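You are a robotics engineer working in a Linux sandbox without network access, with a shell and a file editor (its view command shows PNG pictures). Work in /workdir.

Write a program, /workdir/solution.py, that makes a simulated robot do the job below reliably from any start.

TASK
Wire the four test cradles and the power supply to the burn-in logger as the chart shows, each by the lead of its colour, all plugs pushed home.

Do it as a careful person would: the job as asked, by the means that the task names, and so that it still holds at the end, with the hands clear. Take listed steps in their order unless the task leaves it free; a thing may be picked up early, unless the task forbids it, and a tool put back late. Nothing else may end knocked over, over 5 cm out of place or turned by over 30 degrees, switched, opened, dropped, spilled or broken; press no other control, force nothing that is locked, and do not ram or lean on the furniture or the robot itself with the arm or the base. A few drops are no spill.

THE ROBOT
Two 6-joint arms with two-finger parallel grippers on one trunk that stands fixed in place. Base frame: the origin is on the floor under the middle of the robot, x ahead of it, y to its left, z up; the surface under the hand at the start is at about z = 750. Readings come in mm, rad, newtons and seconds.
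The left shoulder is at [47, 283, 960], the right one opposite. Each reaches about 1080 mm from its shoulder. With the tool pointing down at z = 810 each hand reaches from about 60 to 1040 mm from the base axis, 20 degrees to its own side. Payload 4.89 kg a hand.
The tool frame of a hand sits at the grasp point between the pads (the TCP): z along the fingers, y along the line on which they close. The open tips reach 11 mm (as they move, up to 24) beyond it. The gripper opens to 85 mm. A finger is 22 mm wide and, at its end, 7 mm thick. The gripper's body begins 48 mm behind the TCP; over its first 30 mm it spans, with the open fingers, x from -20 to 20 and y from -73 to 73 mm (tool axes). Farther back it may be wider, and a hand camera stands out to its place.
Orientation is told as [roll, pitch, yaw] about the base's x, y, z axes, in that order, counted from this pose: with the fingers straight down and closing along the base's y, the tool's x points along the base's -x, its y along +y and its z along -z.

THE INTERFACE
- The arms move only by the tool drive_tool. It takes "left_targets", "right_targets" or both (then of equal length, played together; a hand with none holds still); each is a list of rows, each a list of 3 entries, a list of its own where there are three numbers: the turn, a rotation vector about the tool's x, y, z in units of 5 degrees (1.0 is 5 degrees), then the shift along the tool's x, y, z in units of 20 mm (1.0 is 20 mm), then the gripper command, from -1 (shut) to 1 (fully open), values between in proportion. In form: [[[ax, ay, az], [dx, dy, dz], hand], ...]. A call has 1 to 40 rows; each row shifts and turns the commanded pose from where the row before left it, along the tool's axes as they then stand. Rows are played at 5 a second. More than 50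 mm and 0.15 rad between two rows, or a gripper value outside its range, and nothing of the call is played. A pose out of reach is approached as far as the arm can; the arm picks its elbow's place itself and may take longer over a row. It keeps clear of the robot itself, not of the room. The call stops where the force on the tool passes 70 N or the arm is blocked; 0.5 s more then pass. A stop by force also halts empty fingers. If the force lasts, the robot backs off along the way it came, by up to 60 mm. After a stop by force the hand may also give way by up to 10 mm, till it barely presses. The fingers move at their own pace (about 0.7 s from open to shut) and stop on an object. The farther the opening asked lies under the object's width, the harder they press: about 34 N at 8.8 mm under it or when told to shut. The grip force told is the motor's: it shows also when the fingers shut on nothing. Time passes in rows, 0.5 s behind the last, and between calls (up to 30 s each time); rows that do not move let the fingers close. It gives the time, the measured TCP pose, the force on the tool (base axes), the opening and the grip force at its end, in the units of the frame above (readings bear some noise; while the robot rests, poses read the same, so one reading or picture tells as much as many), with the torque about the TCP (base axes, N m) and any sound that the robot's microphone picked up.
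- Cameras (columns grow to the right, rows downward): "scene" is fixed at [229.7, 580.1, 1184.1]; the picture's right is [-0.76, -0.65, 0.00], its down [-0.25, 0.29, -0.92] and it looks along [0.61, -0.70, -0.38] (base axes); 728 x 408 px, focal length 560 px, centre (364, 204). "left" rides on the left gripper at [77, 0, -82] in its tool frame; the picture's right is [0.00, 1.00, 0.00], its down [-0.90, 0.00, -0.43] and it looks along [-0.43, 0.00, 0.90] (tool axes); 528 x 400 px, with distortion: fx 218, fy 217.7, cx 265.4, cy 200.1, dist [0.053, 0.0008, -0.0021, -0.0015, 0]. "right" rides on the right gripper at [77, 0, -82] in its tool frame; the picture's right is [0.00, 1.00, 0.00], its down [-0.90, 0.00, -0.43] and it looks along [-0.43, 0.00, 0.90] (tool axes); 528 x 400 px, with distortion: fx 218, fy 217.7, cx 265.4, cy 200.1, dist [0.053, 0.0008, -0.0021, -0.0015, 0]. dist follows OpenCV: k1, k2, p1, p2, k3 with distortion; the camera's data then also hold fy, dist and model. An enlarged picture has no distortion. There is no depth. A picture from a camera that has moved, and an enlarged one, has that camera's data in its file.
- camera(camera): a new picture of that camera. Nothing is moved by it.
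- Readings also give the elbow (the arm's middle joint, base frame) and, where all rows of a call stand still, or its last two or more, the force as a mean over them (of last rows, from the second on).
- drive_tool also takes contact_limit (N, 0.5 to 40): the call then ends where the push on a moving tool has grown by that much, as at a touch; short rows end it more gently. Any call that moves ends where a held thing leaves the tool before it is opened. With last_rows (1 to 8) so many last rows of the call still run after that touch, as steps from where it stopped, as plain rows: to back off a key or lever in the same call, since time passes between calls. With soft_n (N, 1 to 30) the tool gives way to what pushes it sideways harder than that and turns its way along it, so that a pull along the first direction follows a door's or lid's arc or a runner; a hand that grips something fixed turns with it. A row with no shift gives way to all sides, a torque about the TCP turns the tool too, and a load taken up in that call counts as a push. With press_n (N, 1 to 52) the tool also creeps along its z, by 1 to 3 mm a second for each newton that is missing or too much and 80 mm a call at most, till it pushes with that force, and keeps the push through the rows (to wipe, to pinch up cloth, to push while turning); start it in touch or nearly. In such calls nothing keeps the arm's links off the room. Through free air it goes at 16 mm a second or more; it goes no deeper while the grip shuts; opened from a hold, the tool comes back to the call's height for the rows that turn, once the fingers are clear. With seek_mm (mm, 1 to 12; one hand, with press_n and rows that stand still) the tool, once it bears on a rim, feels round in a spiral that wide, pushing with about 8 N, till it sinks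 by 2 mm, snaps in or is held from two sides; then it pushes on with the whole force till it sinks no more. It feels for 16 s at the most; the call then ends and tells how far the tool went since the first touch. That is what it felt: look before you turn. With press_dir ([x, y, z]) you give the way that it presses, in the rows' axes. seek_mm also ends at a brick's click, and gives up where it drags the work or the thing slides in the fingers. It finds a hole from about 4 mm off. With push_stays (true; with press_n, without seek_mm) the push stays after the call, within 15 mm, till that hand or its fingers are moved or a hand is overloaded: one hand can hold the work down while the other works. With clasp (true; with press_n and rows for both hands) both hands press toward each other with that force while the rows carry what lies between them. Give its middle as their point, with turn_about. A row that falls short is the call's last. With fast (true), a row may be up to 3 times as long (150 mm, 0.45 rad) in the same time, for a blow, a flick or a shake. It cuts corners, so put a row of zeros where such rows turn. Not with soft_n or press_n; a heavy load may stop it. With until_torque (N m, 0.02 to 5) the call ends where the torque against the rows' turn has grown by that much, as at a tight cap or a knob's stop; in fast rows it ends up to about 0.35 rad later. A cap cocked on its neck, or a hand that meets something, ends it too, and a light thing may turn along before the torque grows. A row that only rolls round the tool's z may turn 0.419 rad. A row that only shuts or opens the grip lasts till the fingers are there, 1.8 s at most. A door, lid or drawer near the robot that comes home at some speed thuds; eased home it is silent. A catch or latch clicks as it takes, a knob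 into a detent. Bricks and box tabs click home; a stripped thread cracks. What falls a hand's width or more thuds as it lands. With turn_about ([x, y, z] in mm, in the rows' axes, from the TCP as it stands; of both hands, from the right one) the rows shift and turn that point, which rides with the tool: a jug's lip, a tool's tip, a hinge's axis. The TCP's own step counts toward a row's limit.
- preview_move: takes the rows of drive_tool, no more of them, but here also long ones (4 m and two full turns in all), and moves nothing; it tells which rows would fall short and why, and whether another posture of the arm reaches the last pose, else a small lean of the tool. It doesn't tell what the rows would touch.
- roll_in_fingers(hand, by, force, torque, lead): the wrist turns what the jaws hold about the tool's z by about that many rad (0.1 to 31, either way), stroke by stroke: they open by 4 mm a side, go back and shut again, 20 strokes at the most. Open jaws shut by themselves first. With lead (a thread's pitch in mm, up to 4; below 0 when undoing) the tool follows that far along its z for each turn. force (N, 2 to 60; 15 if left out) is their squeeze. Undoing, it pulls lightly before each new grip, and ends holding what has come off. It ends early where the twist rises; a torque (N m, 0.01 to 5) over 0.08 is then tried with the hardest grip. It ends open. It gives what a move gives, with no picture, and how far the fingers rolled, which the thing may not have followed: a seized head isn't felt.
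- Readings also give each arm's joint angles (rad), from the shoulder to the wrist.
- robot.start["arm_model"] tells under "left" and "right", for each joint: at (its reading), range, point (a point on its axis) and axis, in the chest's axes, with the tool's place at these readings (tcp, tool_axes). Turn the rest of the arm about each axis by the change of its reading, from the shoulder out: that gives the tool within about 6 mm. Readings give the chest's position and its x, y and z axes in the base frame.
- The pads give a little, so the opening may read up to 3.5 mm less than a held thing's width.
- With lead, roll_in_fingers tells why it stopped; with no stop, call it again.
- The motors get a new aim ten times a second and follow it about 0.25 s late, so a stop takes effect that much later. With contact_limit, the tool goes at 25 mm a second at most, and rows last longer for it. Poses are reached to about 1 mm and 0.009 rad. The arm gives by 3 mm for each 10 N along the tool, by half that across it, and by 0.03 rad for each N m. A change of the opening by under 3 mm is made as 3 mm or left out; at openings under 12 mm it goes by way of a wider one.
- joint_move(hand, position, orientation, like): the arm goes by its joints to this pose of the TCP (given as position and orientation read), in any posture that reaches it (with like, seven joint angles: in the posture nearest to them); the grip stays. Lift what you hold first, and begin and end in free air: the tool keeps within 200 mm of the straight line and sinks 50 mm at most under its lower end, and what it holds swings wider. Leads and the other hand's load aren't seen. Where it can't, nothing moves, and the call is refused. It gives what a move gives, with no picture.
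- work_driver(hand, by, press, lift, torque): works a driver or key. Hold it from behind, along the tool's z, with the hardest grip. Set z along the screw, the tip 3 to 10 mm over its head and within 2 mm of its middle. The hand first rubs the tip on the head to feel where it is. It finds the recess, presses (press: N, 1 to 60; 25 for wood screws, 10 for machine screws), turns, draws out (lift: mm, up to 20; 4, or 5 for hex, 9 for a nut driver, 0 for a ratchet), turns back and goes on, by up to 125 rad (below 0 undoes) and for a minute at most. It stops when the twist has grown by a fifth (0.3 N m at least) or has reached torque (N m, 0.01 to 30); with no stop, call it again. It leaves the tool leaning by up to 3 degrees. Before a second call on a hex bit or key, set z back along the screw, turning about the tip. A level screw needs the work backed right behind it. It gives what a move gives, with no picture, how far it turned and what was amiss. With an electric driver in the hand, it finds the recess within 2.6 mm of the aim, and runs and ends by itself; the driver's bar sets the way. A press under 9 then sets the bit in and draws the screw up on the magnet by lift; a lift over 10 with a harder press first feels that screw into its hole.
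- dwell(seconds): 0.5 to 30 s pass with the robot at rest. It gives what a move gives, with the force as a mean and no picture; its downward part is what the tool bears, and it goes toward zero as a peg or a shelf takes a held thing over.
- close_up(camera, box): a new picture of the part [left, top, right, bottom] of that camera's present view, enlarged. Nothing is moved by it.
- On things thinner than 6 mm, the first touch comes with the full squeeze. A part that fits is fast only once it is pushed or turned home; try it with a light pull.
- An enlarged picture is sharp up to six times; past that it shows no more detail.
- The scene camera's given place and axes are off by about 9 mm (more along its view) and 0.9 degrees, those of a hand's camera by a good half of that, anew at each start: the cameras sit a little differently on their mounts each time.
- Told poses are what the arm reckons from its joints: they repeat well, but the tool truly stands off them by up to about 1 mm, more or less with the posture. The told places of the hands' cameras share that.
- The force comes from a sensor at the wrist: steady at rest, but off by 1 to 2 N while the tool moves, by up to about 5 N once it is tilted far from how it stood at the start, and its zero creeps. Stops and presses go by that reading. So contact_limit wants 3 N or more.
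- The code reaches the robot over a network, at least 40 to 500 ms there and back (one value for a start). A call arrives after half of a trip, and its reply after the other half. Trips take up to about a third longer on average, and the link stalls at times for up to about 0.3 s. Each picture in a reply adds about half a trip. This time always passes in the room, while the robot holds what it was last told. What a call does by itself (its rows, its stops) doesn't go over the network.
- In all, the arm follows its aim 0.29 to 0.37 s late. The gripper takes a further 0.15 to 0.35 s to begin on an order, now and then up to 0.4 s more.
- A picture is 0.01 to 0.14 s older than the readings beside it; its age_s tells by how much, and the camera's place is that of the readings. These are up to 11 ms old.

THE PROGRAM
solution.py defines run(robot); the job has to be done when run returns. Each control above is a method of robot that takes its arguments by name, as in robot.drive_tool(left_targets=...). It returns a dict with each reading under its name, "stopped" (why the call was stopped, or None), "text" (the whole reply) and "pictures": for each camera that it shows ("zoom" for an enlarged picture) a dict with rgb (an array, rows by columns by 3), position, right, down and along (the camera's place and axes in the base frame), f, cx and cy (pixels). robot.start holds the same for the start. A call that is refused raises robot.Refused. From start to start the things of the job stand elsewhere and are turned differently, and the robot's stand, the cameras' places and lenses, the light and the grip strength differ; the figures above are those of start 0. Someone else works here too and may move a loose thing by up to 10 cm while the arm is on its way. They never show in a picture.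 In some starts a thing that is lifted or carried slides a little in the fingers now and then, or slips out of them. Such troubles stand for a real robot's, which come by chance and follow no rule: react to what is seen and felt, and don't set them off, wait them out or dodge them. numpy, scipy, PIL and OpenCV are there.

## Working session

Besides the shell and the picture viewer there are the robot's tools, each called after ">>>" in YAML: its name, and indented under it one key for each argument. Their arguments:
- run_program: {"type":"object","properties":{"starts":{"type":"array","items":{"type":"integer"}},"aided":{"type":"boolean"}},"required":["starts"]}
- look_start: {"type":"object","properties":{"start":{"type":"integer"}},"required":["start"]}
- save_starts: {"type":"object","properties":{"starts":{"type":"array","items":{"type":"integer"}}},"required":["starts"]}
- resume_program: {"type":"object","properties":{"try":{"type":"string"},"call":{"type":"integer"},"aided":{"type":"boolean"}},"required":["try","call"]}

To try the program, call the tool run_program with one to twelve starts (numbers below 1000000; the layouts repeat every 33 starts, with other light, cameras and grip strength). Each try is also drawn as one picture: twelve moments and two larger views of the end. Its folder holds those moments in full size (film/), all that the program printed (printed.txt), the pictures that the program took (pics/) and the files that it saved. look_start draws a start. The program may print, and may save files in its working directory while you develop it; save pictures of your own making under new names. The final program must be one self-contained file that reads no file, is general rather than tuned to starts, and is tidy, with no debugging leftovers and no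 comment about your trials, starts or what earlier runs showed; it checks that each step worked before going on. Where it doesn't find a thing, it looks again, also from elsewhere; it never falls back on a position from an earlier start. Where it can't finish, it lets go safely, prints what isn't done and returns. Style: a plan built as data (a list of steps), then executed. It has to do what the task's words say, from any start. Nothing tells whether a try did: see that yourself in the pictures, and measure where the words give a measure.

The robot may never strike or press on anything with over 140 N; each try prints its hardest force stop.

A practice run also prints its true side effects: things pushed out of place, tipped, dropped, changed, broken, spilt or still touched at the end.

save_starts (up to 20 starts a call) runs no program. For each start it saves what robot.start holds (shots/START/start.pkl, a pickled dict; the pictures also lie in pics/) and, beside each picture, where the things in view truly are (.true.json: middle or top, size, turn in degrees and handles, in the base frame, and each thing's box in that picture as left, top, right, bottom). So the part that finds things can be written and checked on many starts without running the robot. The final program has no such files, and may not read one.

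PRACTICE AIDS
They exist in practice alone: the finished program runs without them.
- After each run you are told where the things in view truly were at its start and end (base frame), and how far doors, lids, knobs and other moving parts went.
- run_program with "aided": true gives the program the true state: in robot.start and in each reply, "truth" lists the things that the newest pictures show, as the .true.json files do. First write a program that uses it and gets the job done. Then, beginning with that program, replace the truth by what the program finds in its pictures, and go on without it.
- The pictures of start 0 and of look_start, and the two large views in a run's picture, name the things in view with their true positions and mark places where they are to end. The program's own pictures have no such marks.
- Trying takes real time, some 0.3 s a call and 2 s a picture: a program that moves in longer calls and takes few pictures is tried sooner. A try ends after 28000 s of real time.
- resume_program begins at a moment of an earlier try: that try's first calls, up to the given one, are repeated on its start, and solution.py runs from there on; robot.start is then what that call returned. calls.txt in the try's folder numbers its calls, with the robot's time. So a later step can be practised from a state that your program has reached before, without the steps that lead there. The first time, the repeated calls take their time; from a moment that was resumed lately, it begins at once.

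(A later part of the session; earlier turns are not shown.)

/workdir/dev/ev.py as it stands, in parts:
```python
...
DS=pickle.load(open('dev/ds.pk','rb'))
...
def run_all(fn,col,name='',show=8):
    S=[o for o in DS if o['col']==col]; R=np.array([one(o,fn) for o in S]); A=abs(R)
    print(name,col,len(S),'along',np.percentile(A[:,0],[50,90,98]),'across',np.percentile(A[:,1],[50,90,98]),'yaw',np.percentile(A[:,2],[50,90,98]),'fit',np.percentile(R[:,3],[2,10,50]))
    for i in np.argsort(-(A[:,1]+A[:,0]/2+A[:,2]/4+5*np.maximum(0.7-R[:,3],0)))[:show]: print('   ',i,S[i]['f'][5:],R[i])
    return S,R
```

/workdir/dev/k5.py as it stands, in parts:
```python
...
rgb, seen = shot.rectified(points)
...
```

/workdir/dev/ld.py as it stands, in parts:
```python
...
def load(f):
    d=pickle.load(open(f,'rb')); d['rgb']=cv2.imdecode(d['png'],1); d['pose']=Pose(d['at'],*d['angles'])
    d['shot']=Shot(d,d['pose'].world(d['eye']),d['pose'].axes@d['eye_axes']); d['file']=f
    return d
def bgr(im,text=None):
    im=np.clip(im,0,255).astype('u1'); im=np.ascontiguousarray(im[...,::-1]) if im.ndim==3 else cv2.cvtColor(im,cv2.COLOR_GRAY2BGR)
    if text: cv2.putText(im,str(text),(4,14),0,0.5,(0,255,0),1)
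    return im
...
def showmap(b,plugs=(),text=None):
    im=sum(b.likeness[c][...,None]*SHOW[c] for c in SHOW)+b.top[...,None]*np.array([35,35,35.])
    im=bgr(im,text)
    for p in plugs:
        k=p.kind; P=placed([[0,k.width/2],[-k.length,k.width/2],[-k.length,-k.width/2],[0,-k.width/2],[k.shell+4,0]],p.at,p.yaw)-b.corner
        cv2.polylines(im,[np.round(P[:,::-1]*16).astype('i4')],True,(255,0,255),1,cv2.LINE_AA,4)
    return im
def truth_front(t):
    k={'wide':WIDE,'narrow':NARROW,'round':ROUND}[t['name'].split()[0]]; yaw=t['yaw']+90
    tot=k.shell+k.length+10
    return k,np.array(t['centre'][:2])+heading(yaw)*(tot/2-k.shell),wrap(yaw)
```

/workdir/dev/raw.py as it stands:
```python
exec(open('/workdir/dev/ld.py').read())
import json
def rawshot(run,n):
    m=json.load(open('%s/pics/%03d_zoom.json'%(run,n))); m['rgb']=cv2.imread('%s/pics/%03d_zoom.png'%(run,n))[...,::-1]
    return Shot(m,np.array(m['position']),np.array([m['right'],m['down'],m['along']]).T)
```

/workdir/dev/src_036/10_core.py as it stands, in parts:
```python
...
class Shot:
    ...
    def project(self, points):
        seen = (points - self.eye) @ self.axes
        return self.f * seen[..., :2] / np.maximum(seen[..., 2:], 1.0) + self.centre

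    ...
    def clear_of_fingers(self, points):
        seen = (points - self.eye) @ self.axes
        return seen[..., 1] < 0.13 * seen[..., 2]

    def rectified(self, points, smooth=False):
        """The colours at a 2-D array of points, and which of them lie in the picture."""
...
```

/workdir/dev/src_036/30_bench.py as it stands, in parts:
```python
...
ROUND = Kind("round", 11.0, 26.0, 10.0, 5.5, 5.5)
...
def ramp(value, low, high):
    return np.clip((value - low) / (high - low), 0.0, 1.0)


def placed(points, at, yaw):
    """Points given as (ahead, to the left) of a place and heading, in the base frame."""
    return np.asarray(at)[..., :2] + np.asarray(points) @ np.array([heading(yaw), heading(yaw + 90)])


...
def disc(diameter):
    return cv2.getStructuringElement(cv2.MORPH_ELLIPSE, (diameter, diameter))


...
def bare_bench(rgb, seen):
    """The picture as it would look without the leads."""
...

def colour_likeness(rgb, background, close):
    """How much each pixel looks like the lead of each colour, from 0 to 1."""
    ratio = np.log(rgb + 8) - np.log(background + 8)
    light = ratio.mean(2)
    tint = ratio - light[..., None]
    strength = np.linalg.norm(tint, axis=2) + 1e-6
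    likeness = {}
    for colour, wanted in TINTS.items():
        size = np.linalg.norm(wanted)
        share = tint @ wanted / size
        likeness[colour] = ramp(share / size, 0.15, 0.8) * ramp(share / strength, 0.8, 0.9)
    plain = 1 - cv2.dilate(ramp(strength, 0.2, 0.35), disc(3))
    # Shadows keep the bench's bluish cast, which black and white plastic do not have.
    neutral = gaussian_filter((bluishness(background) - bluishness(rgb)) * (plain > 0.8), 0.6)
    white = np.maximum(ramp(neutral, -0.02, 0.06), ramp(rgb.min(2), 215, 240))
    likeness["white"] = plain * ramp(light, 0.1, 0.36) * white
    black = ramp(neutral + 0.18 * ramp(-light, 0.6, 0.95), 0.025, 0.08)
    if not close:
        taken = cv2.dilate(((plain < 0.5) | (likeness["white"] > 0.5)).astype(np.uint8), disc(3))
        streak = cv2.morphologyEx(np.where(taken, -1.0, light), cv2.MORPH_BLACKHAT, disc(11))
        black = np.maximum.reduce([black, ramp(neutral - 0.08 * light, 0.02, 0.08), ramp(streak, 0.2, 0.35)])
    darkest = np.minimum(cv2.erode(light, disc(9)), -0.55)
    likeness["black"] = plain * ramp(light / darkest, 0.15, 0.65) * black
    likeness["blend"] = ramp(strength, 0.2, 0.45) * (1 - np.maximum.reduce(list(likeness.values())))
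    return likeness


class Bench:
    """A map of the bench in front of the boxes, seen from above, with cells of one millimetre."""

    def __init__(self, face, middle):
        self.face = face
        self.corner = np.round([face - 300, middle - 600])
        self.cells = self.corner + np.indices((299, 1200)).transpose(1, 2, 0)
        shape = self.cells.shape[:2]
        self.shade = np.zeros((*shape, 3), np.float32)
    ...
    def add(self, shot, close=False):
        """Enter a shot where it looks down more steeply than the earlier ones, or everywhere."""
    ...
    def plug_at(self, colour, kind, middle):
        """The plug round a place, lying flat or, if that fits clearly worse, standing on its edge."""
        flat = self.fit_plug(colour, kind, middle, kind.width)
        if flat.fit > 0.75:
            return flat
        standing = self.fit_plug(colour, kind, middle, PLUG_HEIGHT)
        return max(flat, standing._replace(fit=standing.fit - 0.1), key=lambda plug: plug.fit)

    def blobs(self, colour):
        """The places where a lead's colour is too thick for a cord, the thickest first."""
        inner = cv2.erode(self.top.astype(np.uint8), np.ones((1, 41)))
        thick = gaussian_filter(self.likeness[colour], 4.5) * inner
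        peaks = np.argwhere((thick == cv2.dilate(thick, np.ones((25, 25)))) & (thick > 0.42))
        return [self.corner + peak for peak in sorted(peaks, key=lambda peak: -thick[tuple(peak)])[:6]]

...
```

```bash
cd /workdir; cat > /tmp/a.py <<'E'
exec(open('dev/raw.py').read())
fs=sorted(glob.glob('runs/038_start536/pics/*_zoom.json'))
print(len(fs), fs[-1]); seen=set()
for f in fs:
    n=int(os.path.basename(f).split('_')[0]); s=rawshot('runs/038_start536',n)
    u=s.project(np.array([877,240,755.]))
    if 20<u[0]<508 and 20<u[1]<380:
        key=tuple(np.round(s.eye/5)); print(n,np.round(s.eye),np.round(u), '' if key in seen else 'NEW'); seen.add(key)
E
python /tmp/a.py; cat dev/mkds.py; grep -c . runs/038_start536/calls.txt; python - <<'E'
import pickle
E
```

```text
434 runs/038_start536/pics/911_zoom.json
12 [ 644.  230. 1152.] [269. 219.] NEW
14 [774. 238. 938.] [271. 135.] NEW
30 [ 729.  175. 1117.] [ 93. 348.] NEW
59 [ 730.  175. 1118.] [ 94. 348.] NEW
89 [ 730.  174. 1118.] [ 94. 348.] 
115 [ 729.  174. 1120.] [ 92. 345.] 
120 [755. 315. 974.] [191. 256.] NEW
123 [755. 126. 973.] [395. 253.] NEW
130 [753. 372. 974.] [126. 257.] NEW
133 [754. 184. 974.] [329. 255.] NEW
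136 [720.  -5. 963.] [482. 215.] NEW
141 [ 729.  172. 1118.] [ 93. 347.] NEW
145 [796. 160. 963.] [425. 274.] NEW
171 [ 728.  174. 1118.] [ 93. 349.] 
175 [753. 315. 973.] [191. 256.] 
179 [753. 124. 973.] [394. 256.] 
185 [756. 373. 972.] [126. 255.] NEW
188 [755. 183. 973.] [328. 257.] 
191 [719.  -5. 963.] [485. 214.] 
196 [ 730.  175. 1119.] [ 94. 348.] 
200 [816. 258. 963.] [233. 234.] NEW
204 [ 729.  174. 1119.] [ 92. 347.] 
209 [755. 314. 974.] [189. 256.] 
212 [753. 125. 973.] [393. 258.] 
219 [754. 374. 974.] [126. 258.] NEW
222 [755. 185. 974.] [330. 256.] 
225 [719.  -6. 963.] [484. 214.] 
229 [ 730.  173. 1118.] [ 93. 348.] 
234 [754. 314. 974.] [188. 257.] 
237 [754. 123. 974.] [392. 257.] 
243 [755. 374. 974.] [125. 255.] 
246 [754. 184. 974.] [329. 257.] 
250 [720.  -6. 962.] [482. 215.] NEW
254 [ 730.  174. 1118.] [ 94. 347.] 
258 [756. 314. 973.] [189. 253.] 
261 [754. 124. 973.] [394. 255.] 
268 [753. 375. 973.] [125. 257.] 
271 [754. 184. 973.] [329. 257.] 
274 [720.  -4. 963.] [482. 214.] 
278 [ 729.  172. 1118.] [ 92. 347.] 
282 [755. 312. 974.] [189. 256.] NEW
286 [754. 123. 974.] [394. 258.] 
292 [755. 375. 972.] [125. 256.] 
295 [754. 184. 974.] [328. 257.] 
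298 [721.  -5. 963.] [483. 214.] 
303 [ 728.  172. 1118.] [ 94. 347.] 
307 [755. 312. 974.] [190. 256.] 
310 [754. 125. 974.] [394. 256.] 
316 [754. 373. 973.] [126. 252.] 
320 [755. 185. 974.] [329. 257.] 
323 [719.  -6. 963.] [484. 216.] 
327 [ 730.  175. 1118.] [ 93. 347.] 
331 [816. 258. 962.] [232. 229.] NEW
335 [ 728.  176. 1118.] [ 93. 347.] 
339 [754. 313. 973.] [190. 255.] 
343 [754. 126. 973.] [393. 255.] 
349 [755. 375. 975.] [127. 258.] 
352 [755. 184. 974.] [327. 257.] 
355 [720.  -6. 963.] [483. 214.] 
359 [ 729.  174. 1118.] [ 92. 348.] 
364 [816. 257. 963.] [233. 233.] NEW
368 [ 730.  176. 1118.] [ 93. 348.] 
372 [815. 256. 964.] [232. 234.] 
376 [ 730.  176. 1118.] [ 94. 347.] 
401 [ 729.  175. 1118.] [ 93. 346.] 
427 [ 729.  174. 1118.] [ 94. 347.] 
432 [755. 313. 973.] [190. 253.] 
435 [754. 125. 974.] [393. 255.] 
441 [756. 374. 973.] [123. 256.] 
444 [755. 183. 973.] [327. 258.] 
447 [720.  -4. 963.] [483. 216.] 
451 [ 728.  174. 1118.] [ 93. 346.] 
455 [754. 314. 974.] [191. 258.] 
459 [754. 123. 974.] [392. 256.] 
465 [754. 375. 973.] [126. 258.] 
468 [754. 184. 973.] [328. 256.] 
471 [720.  -6. 963.] [484. 214.] 
475 [ 728.  176. 1119.] [ 93. 346.] 
479 [754. 314. 974.] [189. 258.] 
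482 [754. 124. 974.] [392. 257.] 
489 [754. 376. 974.] [124. 254.] 
492 [753. 184. 973.] [326. 255.] 
495 [719.  -6. 963.] [485. 216.] 
499 [ 730.  176. 1117.] [ 92. 348.] 
503 [755. 315. 972.] [189. 252.] NEW
506 [755. 126. 972.] [392. 255.] NEW
512 [755. 372. 973.] [126. 253.] 
515 [754. 182. 973.] [327. 256.] NEW
518 [720.  -7. 963.] [485. 216.] 
523 [ 729.  175. 1118.] [ 91. 349.] 
527 [755. 314. 974.] [192. 254.] 
530 [754. 126. 973.] [395. 254.] 
536 [755. 375. 973.] [126. 256.] 
539 [754. 185. 973.] [329. 257.] 
542 [720.  -6. 962.] [482. 215.] 
546 [ 729.  176. 1118.] [ 94. 345.] 
572 [ 729.  176. 1119.] [ 93. 347.] 
596 [ 729.  176. 1119.] [ 93. 347.] 
620 [ 729.  175. 1118.] [ 93. 345.] 
643 [ 730.  173. 1118.] [ 93. 346.] 
669 [ 730.  174. 1119.] [ 93. 347.] 
695 [ 730.  174. 1119.] [ 94. 345.] 
719 [ 730.  175. 1117.] [ 93. 346.] 
745 [ 730.  174. 1118.] [ 94. 348.] 
749 [755. 314. 974.] [191. 258.] 
752 [754. 124. 973.] [393. 256.] 
758 [754. 375. 973.] [127. 255.] 
761 [754. 184. 974.] [327. 256.] 
765 [720.  -6. 963.] [484. 214.] 
769 [ 730.  174. 1119.] [ 93. 348.] 
773 [755. 314. 974.] [191. 258.] 
776 [755. 125. 974.] [394. 257.] 
782 [756. 374. 974.] [126. 257.] 
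785 [756. 184. 974.] [329. 256.] 
788 [719.  -4. 963.] [484. 215.] 
792 [ 728.  174. 1118.] [ 92. 347.] 
796 [754. 314. 972.] [189. 254.] 
799 [754. 125. 973.] [391. 254.] 
805 [755. 374. 973.] [127. 255.] 
808 [754. 186. 973.] [331. 255.] 
811 [720.  -6. 964.] [484. 215.] 
815 [ 730.  172. 1119.] [ 93. 348.] 
820 [754. 313. 975.] [190. 258.] 
823 [755. 122. 974.] [394. 255.] NEW
829 [756. 374. 974.] [126. 256.] 
832 [755. 186. 973.] [330. 256.] 
835 [720.  -5. 963.] [483. 215.] 
839 [ 730.  174. 1119.] [ 94. 346.] 
843 [755. 314. 973.] [189. 256.] 
846 [754. 124. 973.] [393. 257.] 
852 [755. 374. 974.] [127. 254.] 
855 [754. 184. 973.] [329. 256.] 
858 [719.  -6. 963.] [483. 215.] 
862 [ 730.  175. 1119.] [ 95. 348.] 
866 [755. 313. 973.] [190. 254.] 
869 [755. 126. 974.] [396. 255.] 
876 [755. 374. 973.] [125. 254.] 
879 [754. 184. 974.] [328. 256.] 
882 [721.  -4. 964.] [483. 214.] 
886 [ 729.  172. 1118.] [ 92. 346.] 
890 [754. 312. 973.] [187. 258.] 
893 [753. 125. 973.] [392. 258.] 
899 [754. 375. 973.] [129. 254.] 
902 [755. 184. 974.] [329. 255.] 
905 [719.  -5. 964.] [484. 214.] 
909 [ 729.  176. 1119.] [ 92. 347.] 
exec(open('/workdir/dev/ld.py').read())
import re
FM=pickle.load(open('dev/fm.pk','rb'))
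out=[]
for run in sorted(glob.glob('runs/*_start*')):
    if int(run[5:8])<15: continue
    n=int(run.split('start')[1]); face,mid=FM[n%33]; cnt=Counter()
    for f in sorted(glob.glob(run+'/p*_look_closely_?.pk'),key=lambda f:int(re.search(r'/p(\d+)_',f)[1])):
        d=pickle.load(open(f,'rb'))
        if not d.get('truth'): continue
        d=load(f); s=d['shot']; T=d['truth']; T=T['things'] if isinstance(T,dict) else T
        c=s.ray(np.array(s.rgb.shape[1::-1])/2); c=s.eye+c*(754-s.eye[2])/c[2]
        P=[t for t in T if t['name'].endswith('plug') and np.linalg.norm(np.array(t['centre'][:2])-c[:2])<45 and t['centre'][2]<757 and abs(t['tilt']-90)<6]
        for t in P:
            col=t['name'].split()[1]
            if col not in ('black','white') or cnt[col]>=5: continue
            cnt[col]+=1
            b=Bench(face,mid); pts=np.dstack([b.cells,np.full(b.top.shape,754.5)])
            rgb,seen=s.rectified(pts,True); seen&=s.clear_of_fingers(pts)
            part=tuple(slice(i.min(),i.max()+1) for i in np.nonzero(seen)); rgb,seen=rgb[part],seen[part]
            out.append(dict(f=f,n=n,t=t,col=col,rgb=rgb.astype('f2'),seen=seen.copy(),bg=bare_bench(rgb,seen).astype('u1'),corner=b.cells[part][0,0].copy(),eye=s.eye))
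pickle.dump(out,open('dev/ds.pk','wb')); print(len(out),Counter(o['col'] for o in out),len({o['n'] for o in out}))
850
```

```bash
cd /workdir; cat > dev/b1.py <<'E'
exec(open('dev/raw.py').read())
import inspect
SRC=open('/workdir/src/30_bench.py').read(); SRC=SRC[SRC.index('def colour_likeness'):SRC.index('class Bench')]
def variant(*subs):
    s=SRC
    for a,b in subs:
        assert a in s,a; s=s.replace(a,b)
    g=dict(globals()); exec(s,g); return g['colour_likeness']
CASES=[(30,0,258),(120,1,258),(123,1,258),(133,1,258),(200,1,258),(201,1,-190),(331,1,258),(572,0,215),(745,0,215),(749,1,215),(752,1,215),(758,1,215),(761,1,215),(909,0,215)]
def cases(fn,show=None):
    global colour_likeness
    colour_likeness=fn; ims=[]; out=[]
    for n,close,y in CASES:
        s=rawshot('runs/038_start536',n); b=Bench(905,-75); b.add(s,bool(close)); c0=np.array([877 if y>0 else 865,y])
        ps=[b.plug_at('black',ROUND,x) for x in b.blobs('black') if np.linalg.norm(x-c0)<45]
        p=max(ps,key=lambda p:p.fit,default=None)
        out.append('%d:%s'%(n,'-' if p is None else '(%.0f,%.0f,%.0f %.2f)'%(*p.at,p.yaw,p.fit)))
        c=(c0-b.corner).astype(int); cut=np.s_[c[0]-22:c[0]+26,c[1]-40:c[1]+35]
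        pts=np.dstack([b.cells,np.full(b.top.shape,754.5)]); rgb,_=s.rectified(pts,True)
        ims.append(cv2.resize(np.vstack([bgr(rgb[cut]*1.6),showmap(b)[cut]]),None,fx=3,fy=3,interpolation=0))
    print(' '.join(out))
    if show: cv2.imwrite(show,np.vstack([np.hstack(ims[:7]),np.hstack(ims[7:14])]))
E
python -c "
exec(open('dev/b1.py').read())
cases(colour_likeness,'v/a.png')"
```

```text
30:(877,266,88 0.60) 120:(876,270,92 0.54) 123:- 133:- 200:(878,268,88 0.41) 201:(862,-198,-90 0.48) 331:(876,242,-94 0.37) 572:(864,175,-100 0.41) 745:(864,175,-99 0.42) 749:(863,181,-101 0.34) 752:- 758:- 761:- 909:(864,175,-100 0.42)
```

View /workdir/v/a.png

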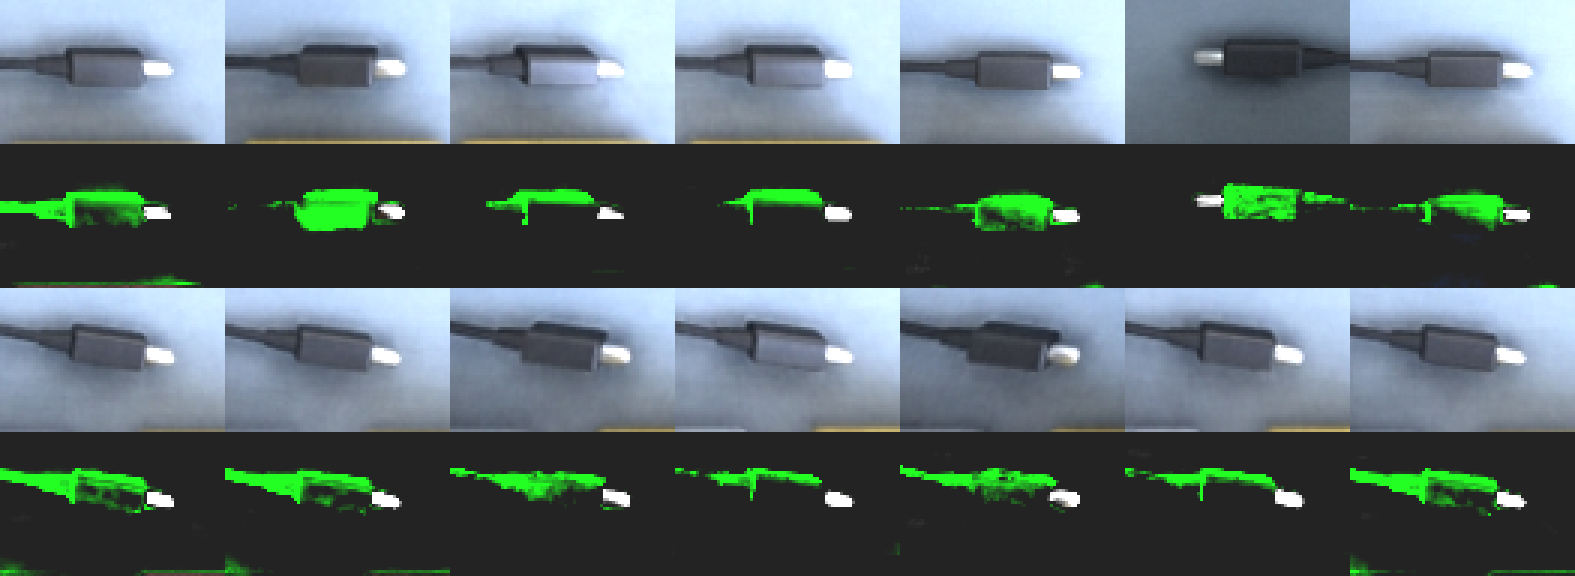

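```bash
cd /workdir; cat > /tmp/a.py <<'E'
exec(open('dev/b1.py').read())
cols=[]
for n,close,y in [CASES[i] for i in (0,2,4,5,6,7,9,10,11)]:
    s=rawshot('runs/038_start536',n); b=Bench(905,-75); c0=np.array([877 if y>0 else 865,y])
    pts=np.dstack([b.cells,np.full(b.top.shape,754.5)]); rgb,seen=s.rectified(pts,True); seen&=s.clear_of_fingers(pts)
    part=tuple(slice(i.min(),i.max()+1) for i in np.nonzero(seen)); bg=np.ones_like(rgb); bg[part]=bare_bench(rgb[part],seen[part])
    c=(c0-b.corner).astype(int); cut=np.s_[c[0]-22:c[0]+26,c[1]-32:c[1]+26]
    R=np.log(rgb+1)-np.log(bg+1); L=(np.log(rgb+8)-np.log(bg+8)).mean(2)
    br=gaussian_filter(R[...,0]-R[...,2],0.6); gr=gaussian_filter(R[...,0]-R[...,1],0.6)
    G=np.hypot(*np.gradient(L))
    maps=[bgr(rgb*1.6),bgr(128+L*160),bgr(128+br*900),bgr(128+gr*1800),bgr(128+gaussian_filter(gr-0.4*br,0.8)*3500),bgr(G*1200)]
    cols.append(np.vstack([m[cut] for m in maps]))
cv2.imwrite('v/a.png',cv2.resize(np.hstack(cols),None,fx=3,fy=3,interpolation=0))
E
python /tmp/a.py
```

```text
(no output)
```

View /workdir/v/a.png

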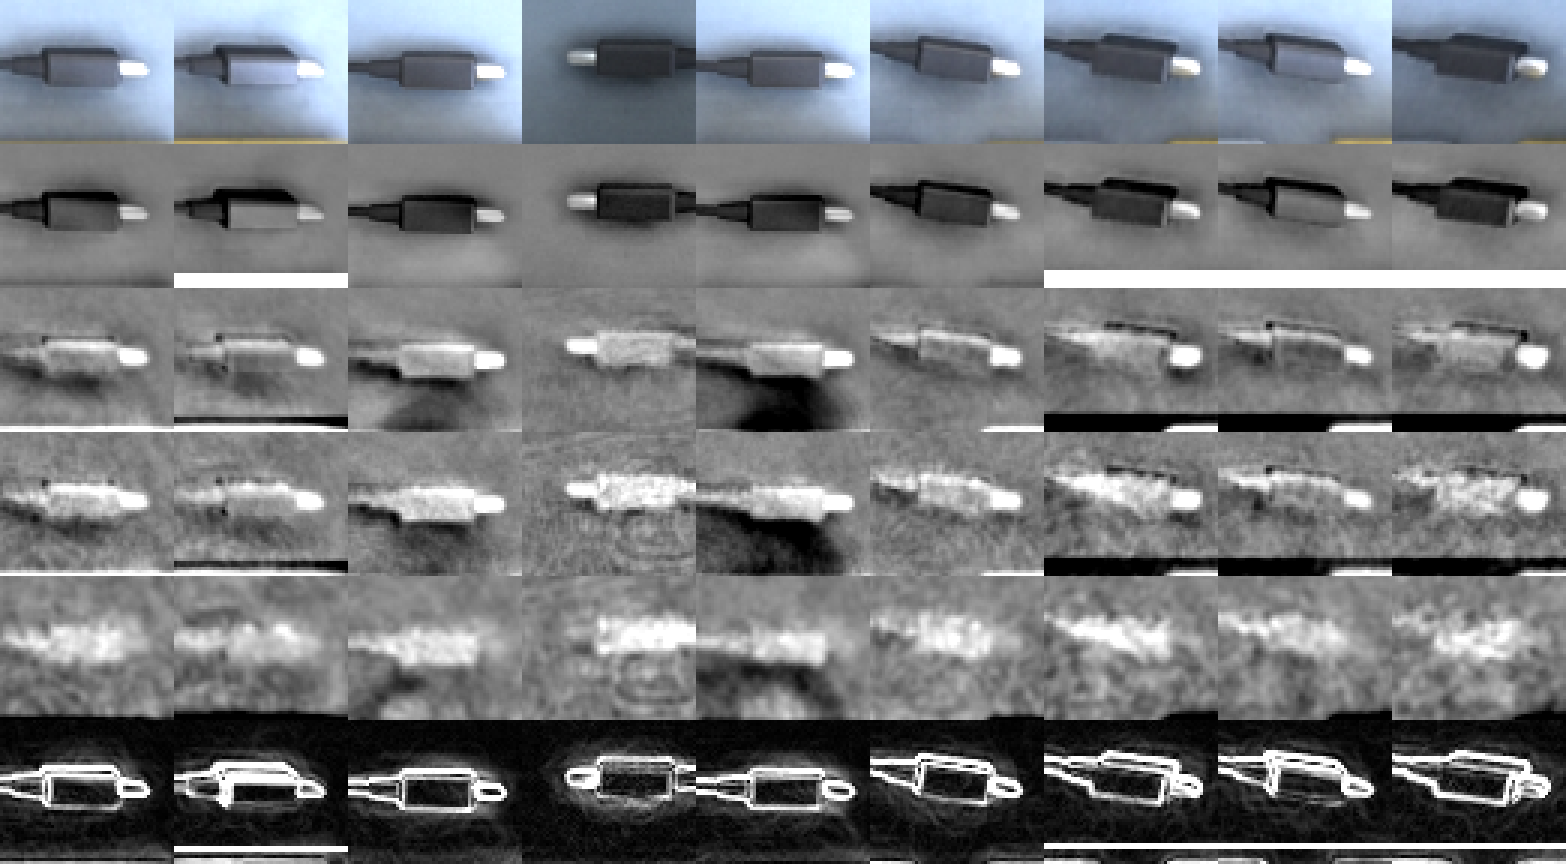

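```bash
cd /workdir; cat > /tmp/a.py <<'E'
exec(open('dev/ev.py').read())
S=[o for o in DS if o['col']=='black']; print(len(S),len({o['n'] for o in S}))
rows=[]
for o in S:
    rgb=o['rgb'].astype('f4'); bg=o['bg'].astype('f4'); k,front,yaw=truth_front(o['t'])
    cells=o['corner']+np.indices(o['seen'].shape).transpose(1,2,0)
    a,s=np.moveaxis(placed(cells-front,[0,0],-yaw),-1,0); d=np.maximum(abs(a+13)-13,abs(s)-5.5)
    R=np.log(rgb+1)-np.log(bg+1); L=(np.log(rgb+8)-np.log(bg+8)).mean(2)
    rb=R[...,0]-R[...,2]; rg=R[...,0]-R[...,1]
    ins=d<-2; ring=(d>2.5)&(d<6)&(abs(s)>7.5)&(abs(rb)<0.3); far=(d>15)&(d<35)&o['seen']&(abs(rb)<0.3)&(abs(L)<0.1)
    m=gaussian_filter(rg-0.4*rb,0.8)
    rows.append([o['n'],*[np.median(x[q]) for q in (ins,ring) for x in (L,rb,rg)],np.median(m[ins]),np.median(m[ring]),1.48*np.median(abs(m[far]-np.median(m[far]))),m[ins].std()])
A=np.array(rows); names='n Lin rbin rgin Lring rbring rgring min mring mnoise minstd'.split()
np.set_printoptions(precision=3)
for i in range(1,len(names)): print(names[i],np.percentile(A[:,i],[0,2,10,50,90,98,100]))
for c in (0.2,0.3,0.4,0.5,0.6):
    i=A[:,3]-c*A[:,2]; r=A[:,6]-c*A[:,5]; print(c,'in',np.percentile(i,[0,2,10,50]),'ring',np.percentile(r,[0,50,90,98,100]))
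E
python /tmp/a.py
```

```text
317 65
Lin [-1.038 -0.9   -0.872 -0.745 -0.607 -0.504 -0.315]
rbin [0.028 0.059 0.092 0.117 0.135 0.149 0.189]
rgin [0.039 0.055 0.067 0.08  0.092 0.101 0.124]
Lring [-0.219 -0.17  -0.138 -0.103 -0.059 -0.019  0.025]
rbring [-0.025 -0.016 -0.009 -0.003  0.002  0.006  0.023]
rgring [-0.022 -0.007 -0.005 -0.001  0.003  0.005  0.011]
min [0.015 0.021 0.028 0.034 0.039 0.043 0.058]
mring [-0.008 -0.003 -0.002  0.     0.003  0.005  0.006]
mnoise [0.003 0.003 0.003 0.004 0.005 0.006 0.007]
minstd [0.003 0.003 0.004 0.006 0.009 0.013 0.278]
0.2 in [0.03  0.04  0.047 0.057] ring [-0.017 -0.     0.003  0.005  0.007]
0.3 in [0.025 0.032 0.037 0.045] ring [-0.015 -0.     0.003  0.005  0.006]
0.4 in [0.014 0.021 0.028 0.034] ring [-0.012  0.     0.003  0.005  0.007]
0.5 in [0.002 0.01  0.017 0.023] ring [-0.01   0.     0.003  0.005  0.008]
0.6 in [-0.01  -0.001  0.005  0.011] ring [-0.007  0.001  0.004  0.006  0.009]
```

```bash
cd /workdir; cat > dev/b2.py <<'E'
exec(open('dev/b1.py').read())
CUR=colour_likeness
OLDLINE='''    likeness["black"] = plain * ramp(light / darkest, 0.15, 0.65) * black\n'''
def G(lo=0.010,hi=0.024,sig=0.8,c=0.35,r=9,l0=-0.15,l1=0.05):
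    return variant((OLDLINE,f'''    exact = np.log(rgb + 1) - np.log(background + 1)
    purple = gaussian_filter(exact @ np.float32([{1-c}, -1, {c}]) * (plain > 0.8), {sig})
    apart = cv2.erode(plain, disc({r})) * (1 - cv2.dilate(likeness["white"], disc(3)))
    sheen = apart * ramp(purple, {lo}, {hi}) * ramp(-light, {l0}, {l1})
    likeness["black"] = np.maximum(plain * ramp(light / darkest, 0.15, 0.65) * black, sheen)
'''))
E
python -c "
exec(open('dev/b2.py').read())
cases(G(),'v/a.png')
cases(G(0.008,0.02))
cases(G(0.014,0.028))
exec(open('dev/ev.py').read().split('\n',1)[1])
run_all(CUR,'black','cur',4)
run_all(G(),'black','G',4)
"
```

```text
30:(877,266,88 0.78) 120:(877,270,88 0.68) 123:(877,267,89 0.49) 133:(876,268,89 0.57) 200:(878,269,90 0.77) 201:(862,-197,-90 0.81) 331:(877,269,89 0.61) 572:(876,224,82 0.80) 745:(877,224,80 0.77) 749:(876,225,82 0.56) 752:(876,225,80 0.56) 758:(877,224,80 0.60) 761:(876,225,81 0.66) 909:(877,224,80 0.82)
30:(877,266,89 0.80) 120:(877,270,90 0.68) 123:(876,268,89 0.54) 133:(876,268,90 0.62) 200:(878,269,90 0.80) 201:(862,-197,-88 0.80) 331:(878,269,88 0.67) 572:(876,224,82 0.81) 745:(877,224,80 0.78) 749:(876,225,81 0.60) 752:(876,225,80 0.61) 758:(877,224,80 0.61) 761:(877,225,79 0.69) 909:(877,224,80 0.82)
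30:(877,266,88 0.74) 120:(877,270,88 0.66) 123:(877,267,88 0.44) 133:(876,267,90 0.51) 200:(878,269,90 0.71) 201:(862,-197,-90 0.79) 331:(878,268,88 0.53) 572:(876,223,82 0.77) 745:(877,224,80 0.74) 749:(876,225,81 0.50) 752:(876,225,80 0.50) 758:(877,224,80 0.58) 761:(875,225,82 0.61) 909:(877,224,80 0.79)
cur black 317 along [0.45 1.   1.3 ] across [0.51 1.3  1.75] yaw [0.5 1.5 2.5] fit [0.72 0.76 0.86]
    9 015_start41/p210_look_closely_r.pk [-0.99  0.09 16.5   0.77]
    283 028_start202/p144_look_closely_l.pk [ 1.14 -1.74 -3.    0.76]
    135 021_start215/p144_look_closely_r.pk [0.86 2.06 0.5  0.87]
    291 029_start202/p143_look_closely_l.pk [ 0.04 -1.7  -3.    0.74]
G black 317 along [0.46 1.06 1.32] across [0.51 1.29 1.67] yaw [0.5 1.5 2.5] fit [0.7  0.75 0.85]
    9 015_start41/p210_look_closely_r.pk [-0.65 -0.16 16.    0.83]
    203 024_start277/p138_look_closely_r.pk [0.65 1.32 3.5  0.68]
    283 028_start202/p144_look_closely_l.pk [ 1.15 -1.44 -2.    0.72]
    146 021_start224/p381_look_closely_l.pk [0.2 2.  1.5 0.8]
```

View /workdir/v/a.png

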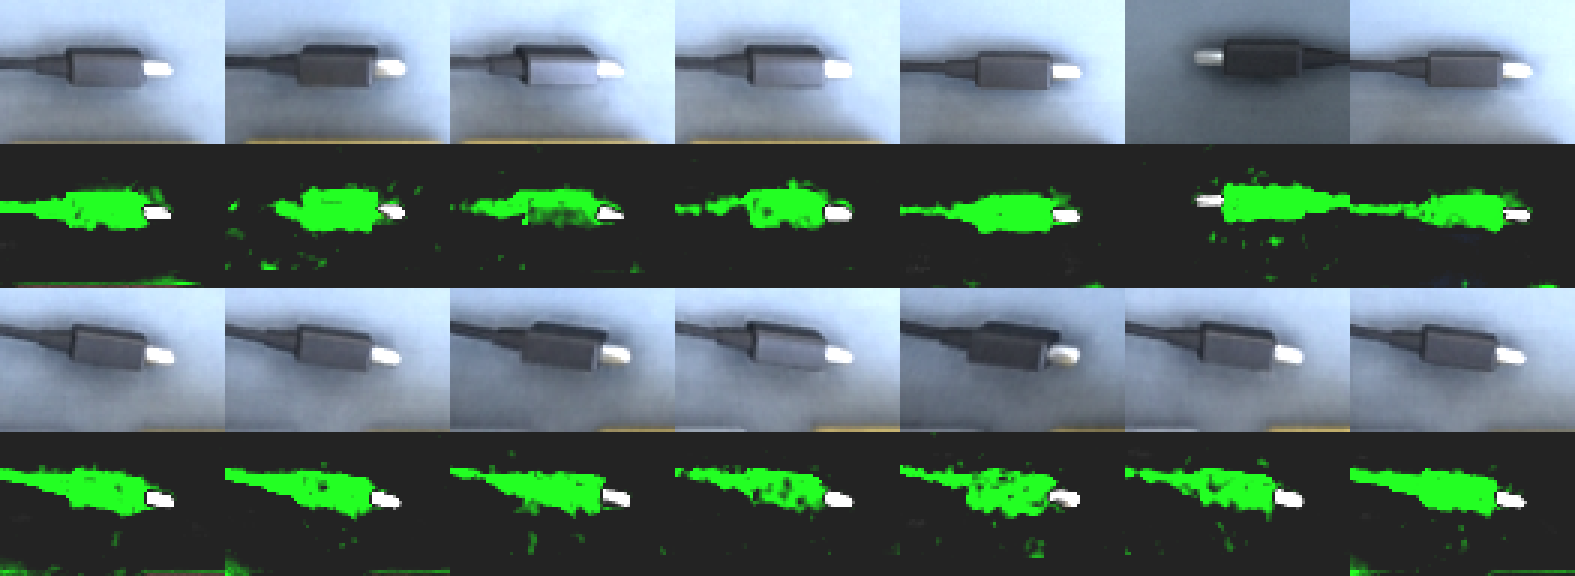

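```bash
cd /workdir; cat >> dev/b2.py <<'E'
def H(lo=0.010,hi=0.022,c=0.35,r=9,l0=-0.15,l1=0.05,op=5,near=0):
    return variant((OLDLINE,f'''    exact = np.log(rgb + 1) - np.log(background + 1)
    purple = cv2.medianBlur(np.float32(exact @ [{1-c}, -1, {c}] * (plain > 0.8)), 5)
    apart = cv2.erode(plain, disc({r})) * (1 - cv2.dilate(likeness["white"], disc(3)))
    sheen = np.float32(apart * ramp(purple, {lo}, {hi}) * ramp(-light, {l0}, {l1}))
    if {op}: sheen = cv2.morphologyEx(sheen, cv2.MORPH_OPEN, disc({op} or 1))
    matt = plain * ramp(light / darkest, 0.15, 0.65) * black
    if {near}: sheen = np.minimum(sheen, cv2.dilate(np.float32(matt), disc({near} or 1)))
    likeness["black"] = np.maximum(matt, sheen)
'''))
def false_area(fn,show=None):
    out=[]
    for o in DS:
        a=(o['rgb'].astype('f4'),o['bg'].astype('f4'),True)
        if 'old' not in o: o['old']=cv2.dilate((gaussian_filter(CUR(*a)['black']*o['seen'],0.8)>0.4).astype('u1'),disc(5))>0
        new=(gaussian_filter(fn(*a)['black']*o['seen'],0.8)>0.5)&~o['old']
        x=o['corner'][0]+np.arange(len(new))[:,None]; face=FM[o['n']%33][0]
        new&=(x>face-262)&(x<face-8)
        out.append(new.sum())
    out=np.array(out); print('false area',np.percentile(out,[50,75,90,98,100]),np.argsort(-out)[:8])
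    if show:
        ims=[]
        idx=[]
        for i in np.argsort(-out):
            if sum(DS[j]['n']==DS[i]['n'] for j in idx)<1: idx.append(i)
        for i in idx[:12]:
            o=DS[i]; a=(o['rgb'].astype('f4'),o['bg'].astype('f4'),True); im=bgr(a[0]*150/np.median(a[0][o['seen']]))
            new=(gaussian_filter(fn(*a)['black']*o['seen'],0.8)>0.5)&~o['old']; im[new]=(0,255,0)
            im=cv2.resize(im,(400,300),interpolation=0); cv2.putText(im,'%d %d'%(o['n'],out[i]),(4,14),0,0.5,(0,0,255),1); ims.append(im)
        cv2.imwrite(show,np.vstack([np.hstack(ims[k:k+4]) for k in (0,4,8)]))
FM=pickle.load(open('dev/fm.pk','rb'))
E
python -c "
exec(open('dev/b2.py').read())
exec(open('dev/ev.py').read().split('\n',1)[1])
for name,fn in (('G',G()),('H0',H(op=0)),('H3',H(op=3)),('H5',H()),('H5n',H(near=19)),('H5lo',H(0.007,0.018))):
    print(name); cases(fn); false_area(fn,'v/a.png' if name=='H5' else None)
"
```

```text
G
30:(877,266,88 0.78) 120:(877,270,88 0.68) 123:(877,267,89 0.49) 133:(876,268,89 0.57) 200:(878,269,90 0.77) 201:(862,-197,-90 0.81) 331:(877,269,89 0.61) 572:(876,224,82 0.80) 745:(877,224,80 0.77) 749:(876,225,82 0.56) 752:(876,225,80 0.56) 758:(877,224,80 0.60) 761:(876,225,81 0.66) 909:(877,224,80 0.82)
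false area [  7.    35.25  85.   134.44 298.  ] [ 89 423 559  92 107 378 116 522]
H0
30:(877,266,88 0.78) 120:(877,270,89 0.68) 123:(877,267,89 0.49) 133:(876,268,89 0.58) 200:(878,268,88 0.74) 201:(862,-197,-90 0.82) 331:(877,272,88 0.57) 572:(877,224,81 0.80) 745:(877,224,80 0.78) 749:(876,225,80 0.56) 752:(876,225,81 0.56) 758:(877,224,80 0.60) 761:(875,225,82 0.68) 909:(877,224,81 0.82)
false area [  6.    35.    81.4  136.88 350.  ] [ 89 423 378 559 116 107 522  92]
H3
30:(877,266,88 0.78) 120:(877,270,88 0.68) 123:(877,267,87 0.48) 133:(876,268,88 0.58) 200:(878,268,88 0.73) 201:(862,-197,-90 0.82) 331:(877,272,88 0.56) 572:(876,224,80 0.80) 745:(877,224,80 0.78) 749:(876,225,80 0.56) 752:(876,225,81 0.54) 758:(877,224,80 0.58) 761:(876,225,81 0.67) 909:(877,224,81 0.82)
false area [  0.    25.    63.   111.88 321.  ] [ 89 423 559 116 107 522 378 414]
H5
30:(877,266,88 0.76) 120:(877,270,88 0.67) 123:(877,267,88 0.43) 133:(876,268,88 0.52) 200:(878,269,88 0.70) 201:(862,-197,-90 0.78) 331:(877,274,88 0.51) 572:(876,224,80 0.79) 745:(877,224,81 0.77) 749:(876,225,80 0.53) 752:(875,225,82 0.49) 758:(877,226,79 0.56) 761:(875,225,82 0.63) 909:(877,224,81 0.81)
false area [  0.     3.25  45.    95.66 287.  ] [ 89 423 559 116 522 107 414 417]
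H5n
30:(877,266,88 0.76) 120:(877,270,88 0.67) 123:(877,267,88 0.43) 133:(876,268,88 0.52) 200:(878,269,88 0.70) 201:(862,-197,-90 0.78) 331:(877,274,88 0.51) 572:(877,224,80 0.79) 745:(877,224,81 0.76) 749:(876,225,80 0.53) 752:(875,225,82 0.49) 758:(877,226,80 0.53) 761:(875,225,82 0.62) 909:(877,224,81 0.81)
false area [  0.   1.  38.  86. 100.] [ 64 154 631 522 312 295 116  52]
H5lo
30:(877,266,88 0.79) 120:(877,270,88 0.69) 123:(877,267,88 0.50) 133:(877,268,88 0.60) 200:(878,268,88 0.75) 201:(862,-197,-90 0.80) 331:(877,271,90 0.59) 572:(876,224,81 0.81) 745:(877,224,80 0.78) 749:(876,225,81 0.59) 752:(876,225,81 0.57) 758:(877,224,80 0.60) 761:(876,225,81 0.68) 909:(877,224,81 0.82)
false area [  0.    14.    63.   125.42 475.  ] [ 89 423 378 116 559 522 107 417]
```

View /workdir/v/a.png

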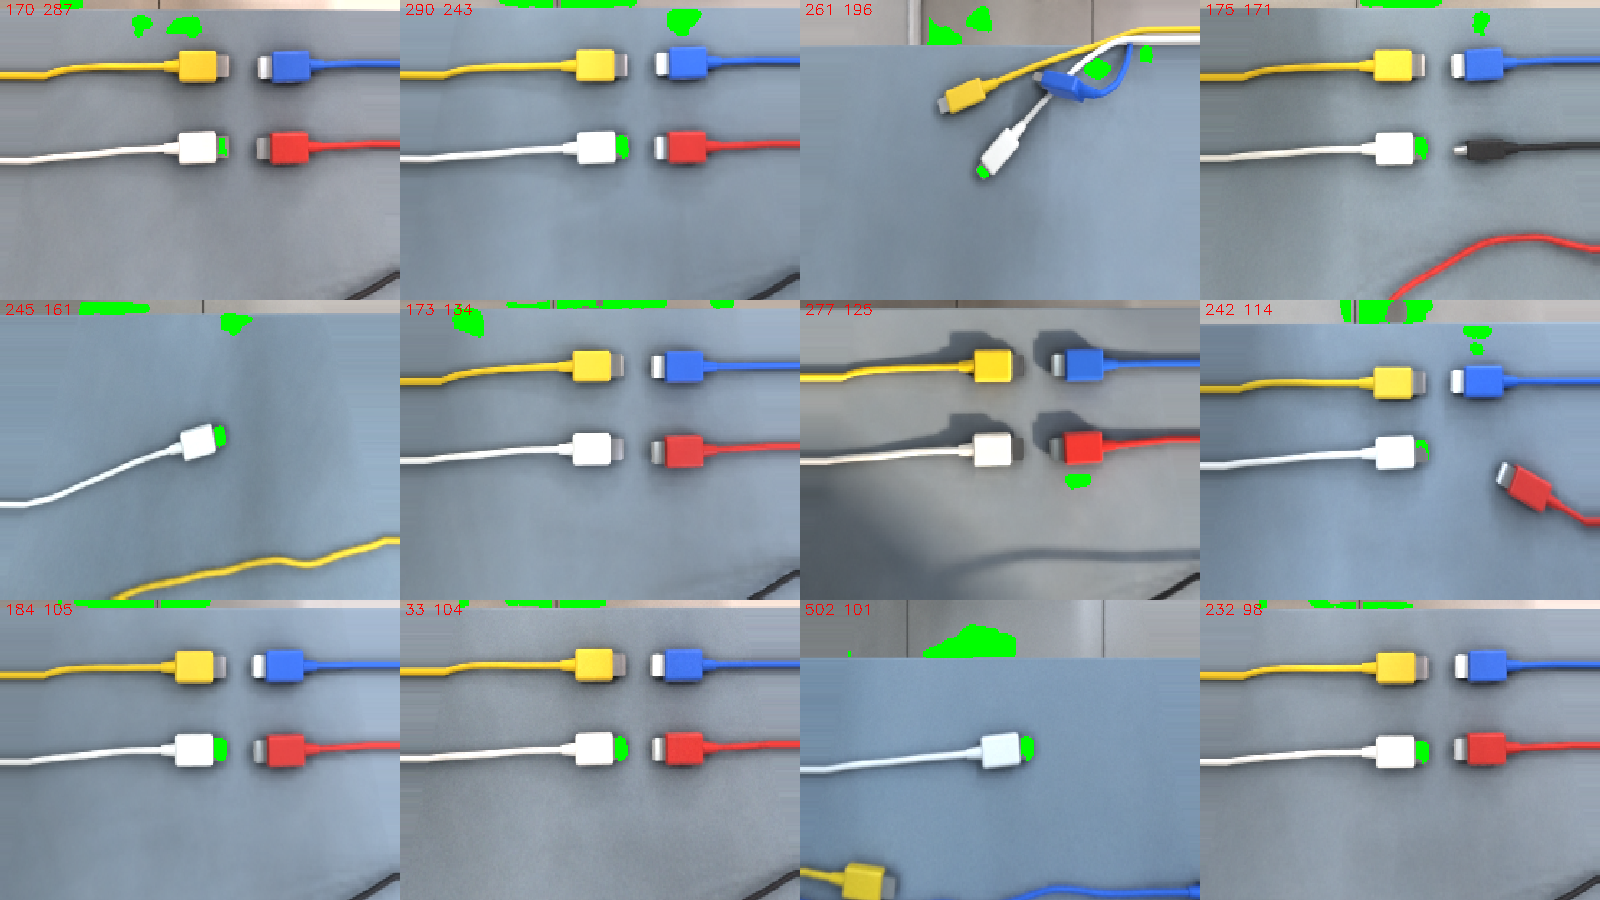

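```bash
cd /workdir; python - <<'E'
f='src/30_bench.py'; s=open(f).read()
old='''    likeness["black"] = plain * ramp(light / darkest, 0.15, 0.65) * black
'''
new='''    matt = plain * ramp(light / darkest, 0.15, 0.65) * black
    # Where black plastic shines, it is as light as the bench, but less green in any light.
    purple = gaussian_filter(np.log((rgb + 1) / (background + 1)) @ [0.65, -1, 0.35] * (plain > 0.8), 0.8)
    apart = cv2.erode(plain, disc(9)) * (1 - cv2.dilate(likeness["white"], disc(3)))
    sheen = cv2.morphologyEx(apart * ramp(purple, 0.009, 0.022) * ramp(-light, -0.15, 0.05), cv2.MORPH_OPEN, disc(3))
    likeness["black"] = np.maximum(matt, np.minimum(sheen, cv2.dilate(matt, disc(19))))
'''
assert old in s; open(f,'w').write(s.replace(old,new))
E
sed -i "s#SRC=open('/workdir/src/30_bench.py')#SRC=open('/workdir/dev/src_036/30_bench.py')#" dev/b1.py
sed -i "s#^CUR=colour_likeness#NEW=colour_likeness; CUR=variant()#" dev/b2.py
(python dev/reg.py /workdir/src/ /tmp/new.pk > /tmp/reg.log 2>&1 &)
python -c "
exec(open('dev/b2.py').read())
exec(open('dev/ev.py').read().split('\n',1)[1])
cases(NEW); false_area(NEW,'v/a.png')
run_all(NEW,'black','new',5)
run_all(CUR,'white','cur',3)
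run_all(NEW,'white','new',3)
"; ls -la /tmp/old.pk /tmp/new.pk
```

```text
30:(877,266,88 0.79) 120:(877,270,88 0.69) 123:(877,267,88 0.50) 133:(876,268,89 0.57) 200:(878,269,90 0.77) 201:(862,-197,-90 0.82) 331:(878,271,88 0.60) 572:(877,224,81 0.80) 745:(877,224,80 0.78) 749:(876,225,82 0.55) 752:(877,225,80 0.55) 758:(877,224,80 0.58) 761:(875,225,82 0.66) 909:(877,224,80 0.82)
false area [  0.    19.    57.    95.44 133.  ] [137 397 189 631  72 154  64 522]
new black 317 along [0.47 1.02 1.31] across [0.51 1.25 1.64] yaw [0.5 1.5 2.5] fit [0.7  0.76 0.85]
    9 015_start41/p210_look_closely_r.pk [-0.58 -0.09 16.    0.84]
    182 023_start241/p149_look_closely_r.pk [ 1.72 -1.17 -2.    0.88]
    87 019_start188/p165_look_closely_l.pk [-1.5  -1.   -2.5   0.68]
    146 021_start224/p381_look_closely_l.pk [-0.    2.    1.5   0.79]
    175 023_start239/p168_look_closely_l.pk [-0.3   2.   -0.5   0.93]
cur white 323 along [0.39 1.01 1.54] across [0.52 1.29 1.99] yaw [0.5 1.  1.5] fit [0.82 0.94 0.97]
    238 025_start245/p1062_look_closely_r.pk [-1.04  2.2  60.5   0.81]
    259 025_start275/p421_look_closely_r.pk [-1.5   0.78 56.5   0.81]
    237 025_start245/p822_look_closely_r.pk [-0.62  2.16 51.5   0.81]
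new white 323 along [0.39 1.01 1.54] across [0.52 1.29 1.99] yaw [0.5 1.  1.5] fit [0.82 0.94 0.97]
    238 025_start245/p1062_look_closely_r.pk [-1.04  2.2  60.5   0.81]
    259 025_start275/p421_look_closely_r.pk [-1.5   0.78 56.5   0.81]
    237 025_start245/p822_look_closely_r.pk [-0.62  2.16 51.5   0.81]
-rw-r--r-- 1 agent agent 355590 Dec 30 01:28 /tmp/new.pk
-rw-r--r-- 1 agent agent 356042 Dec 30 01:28 /tmp/old.pk
```

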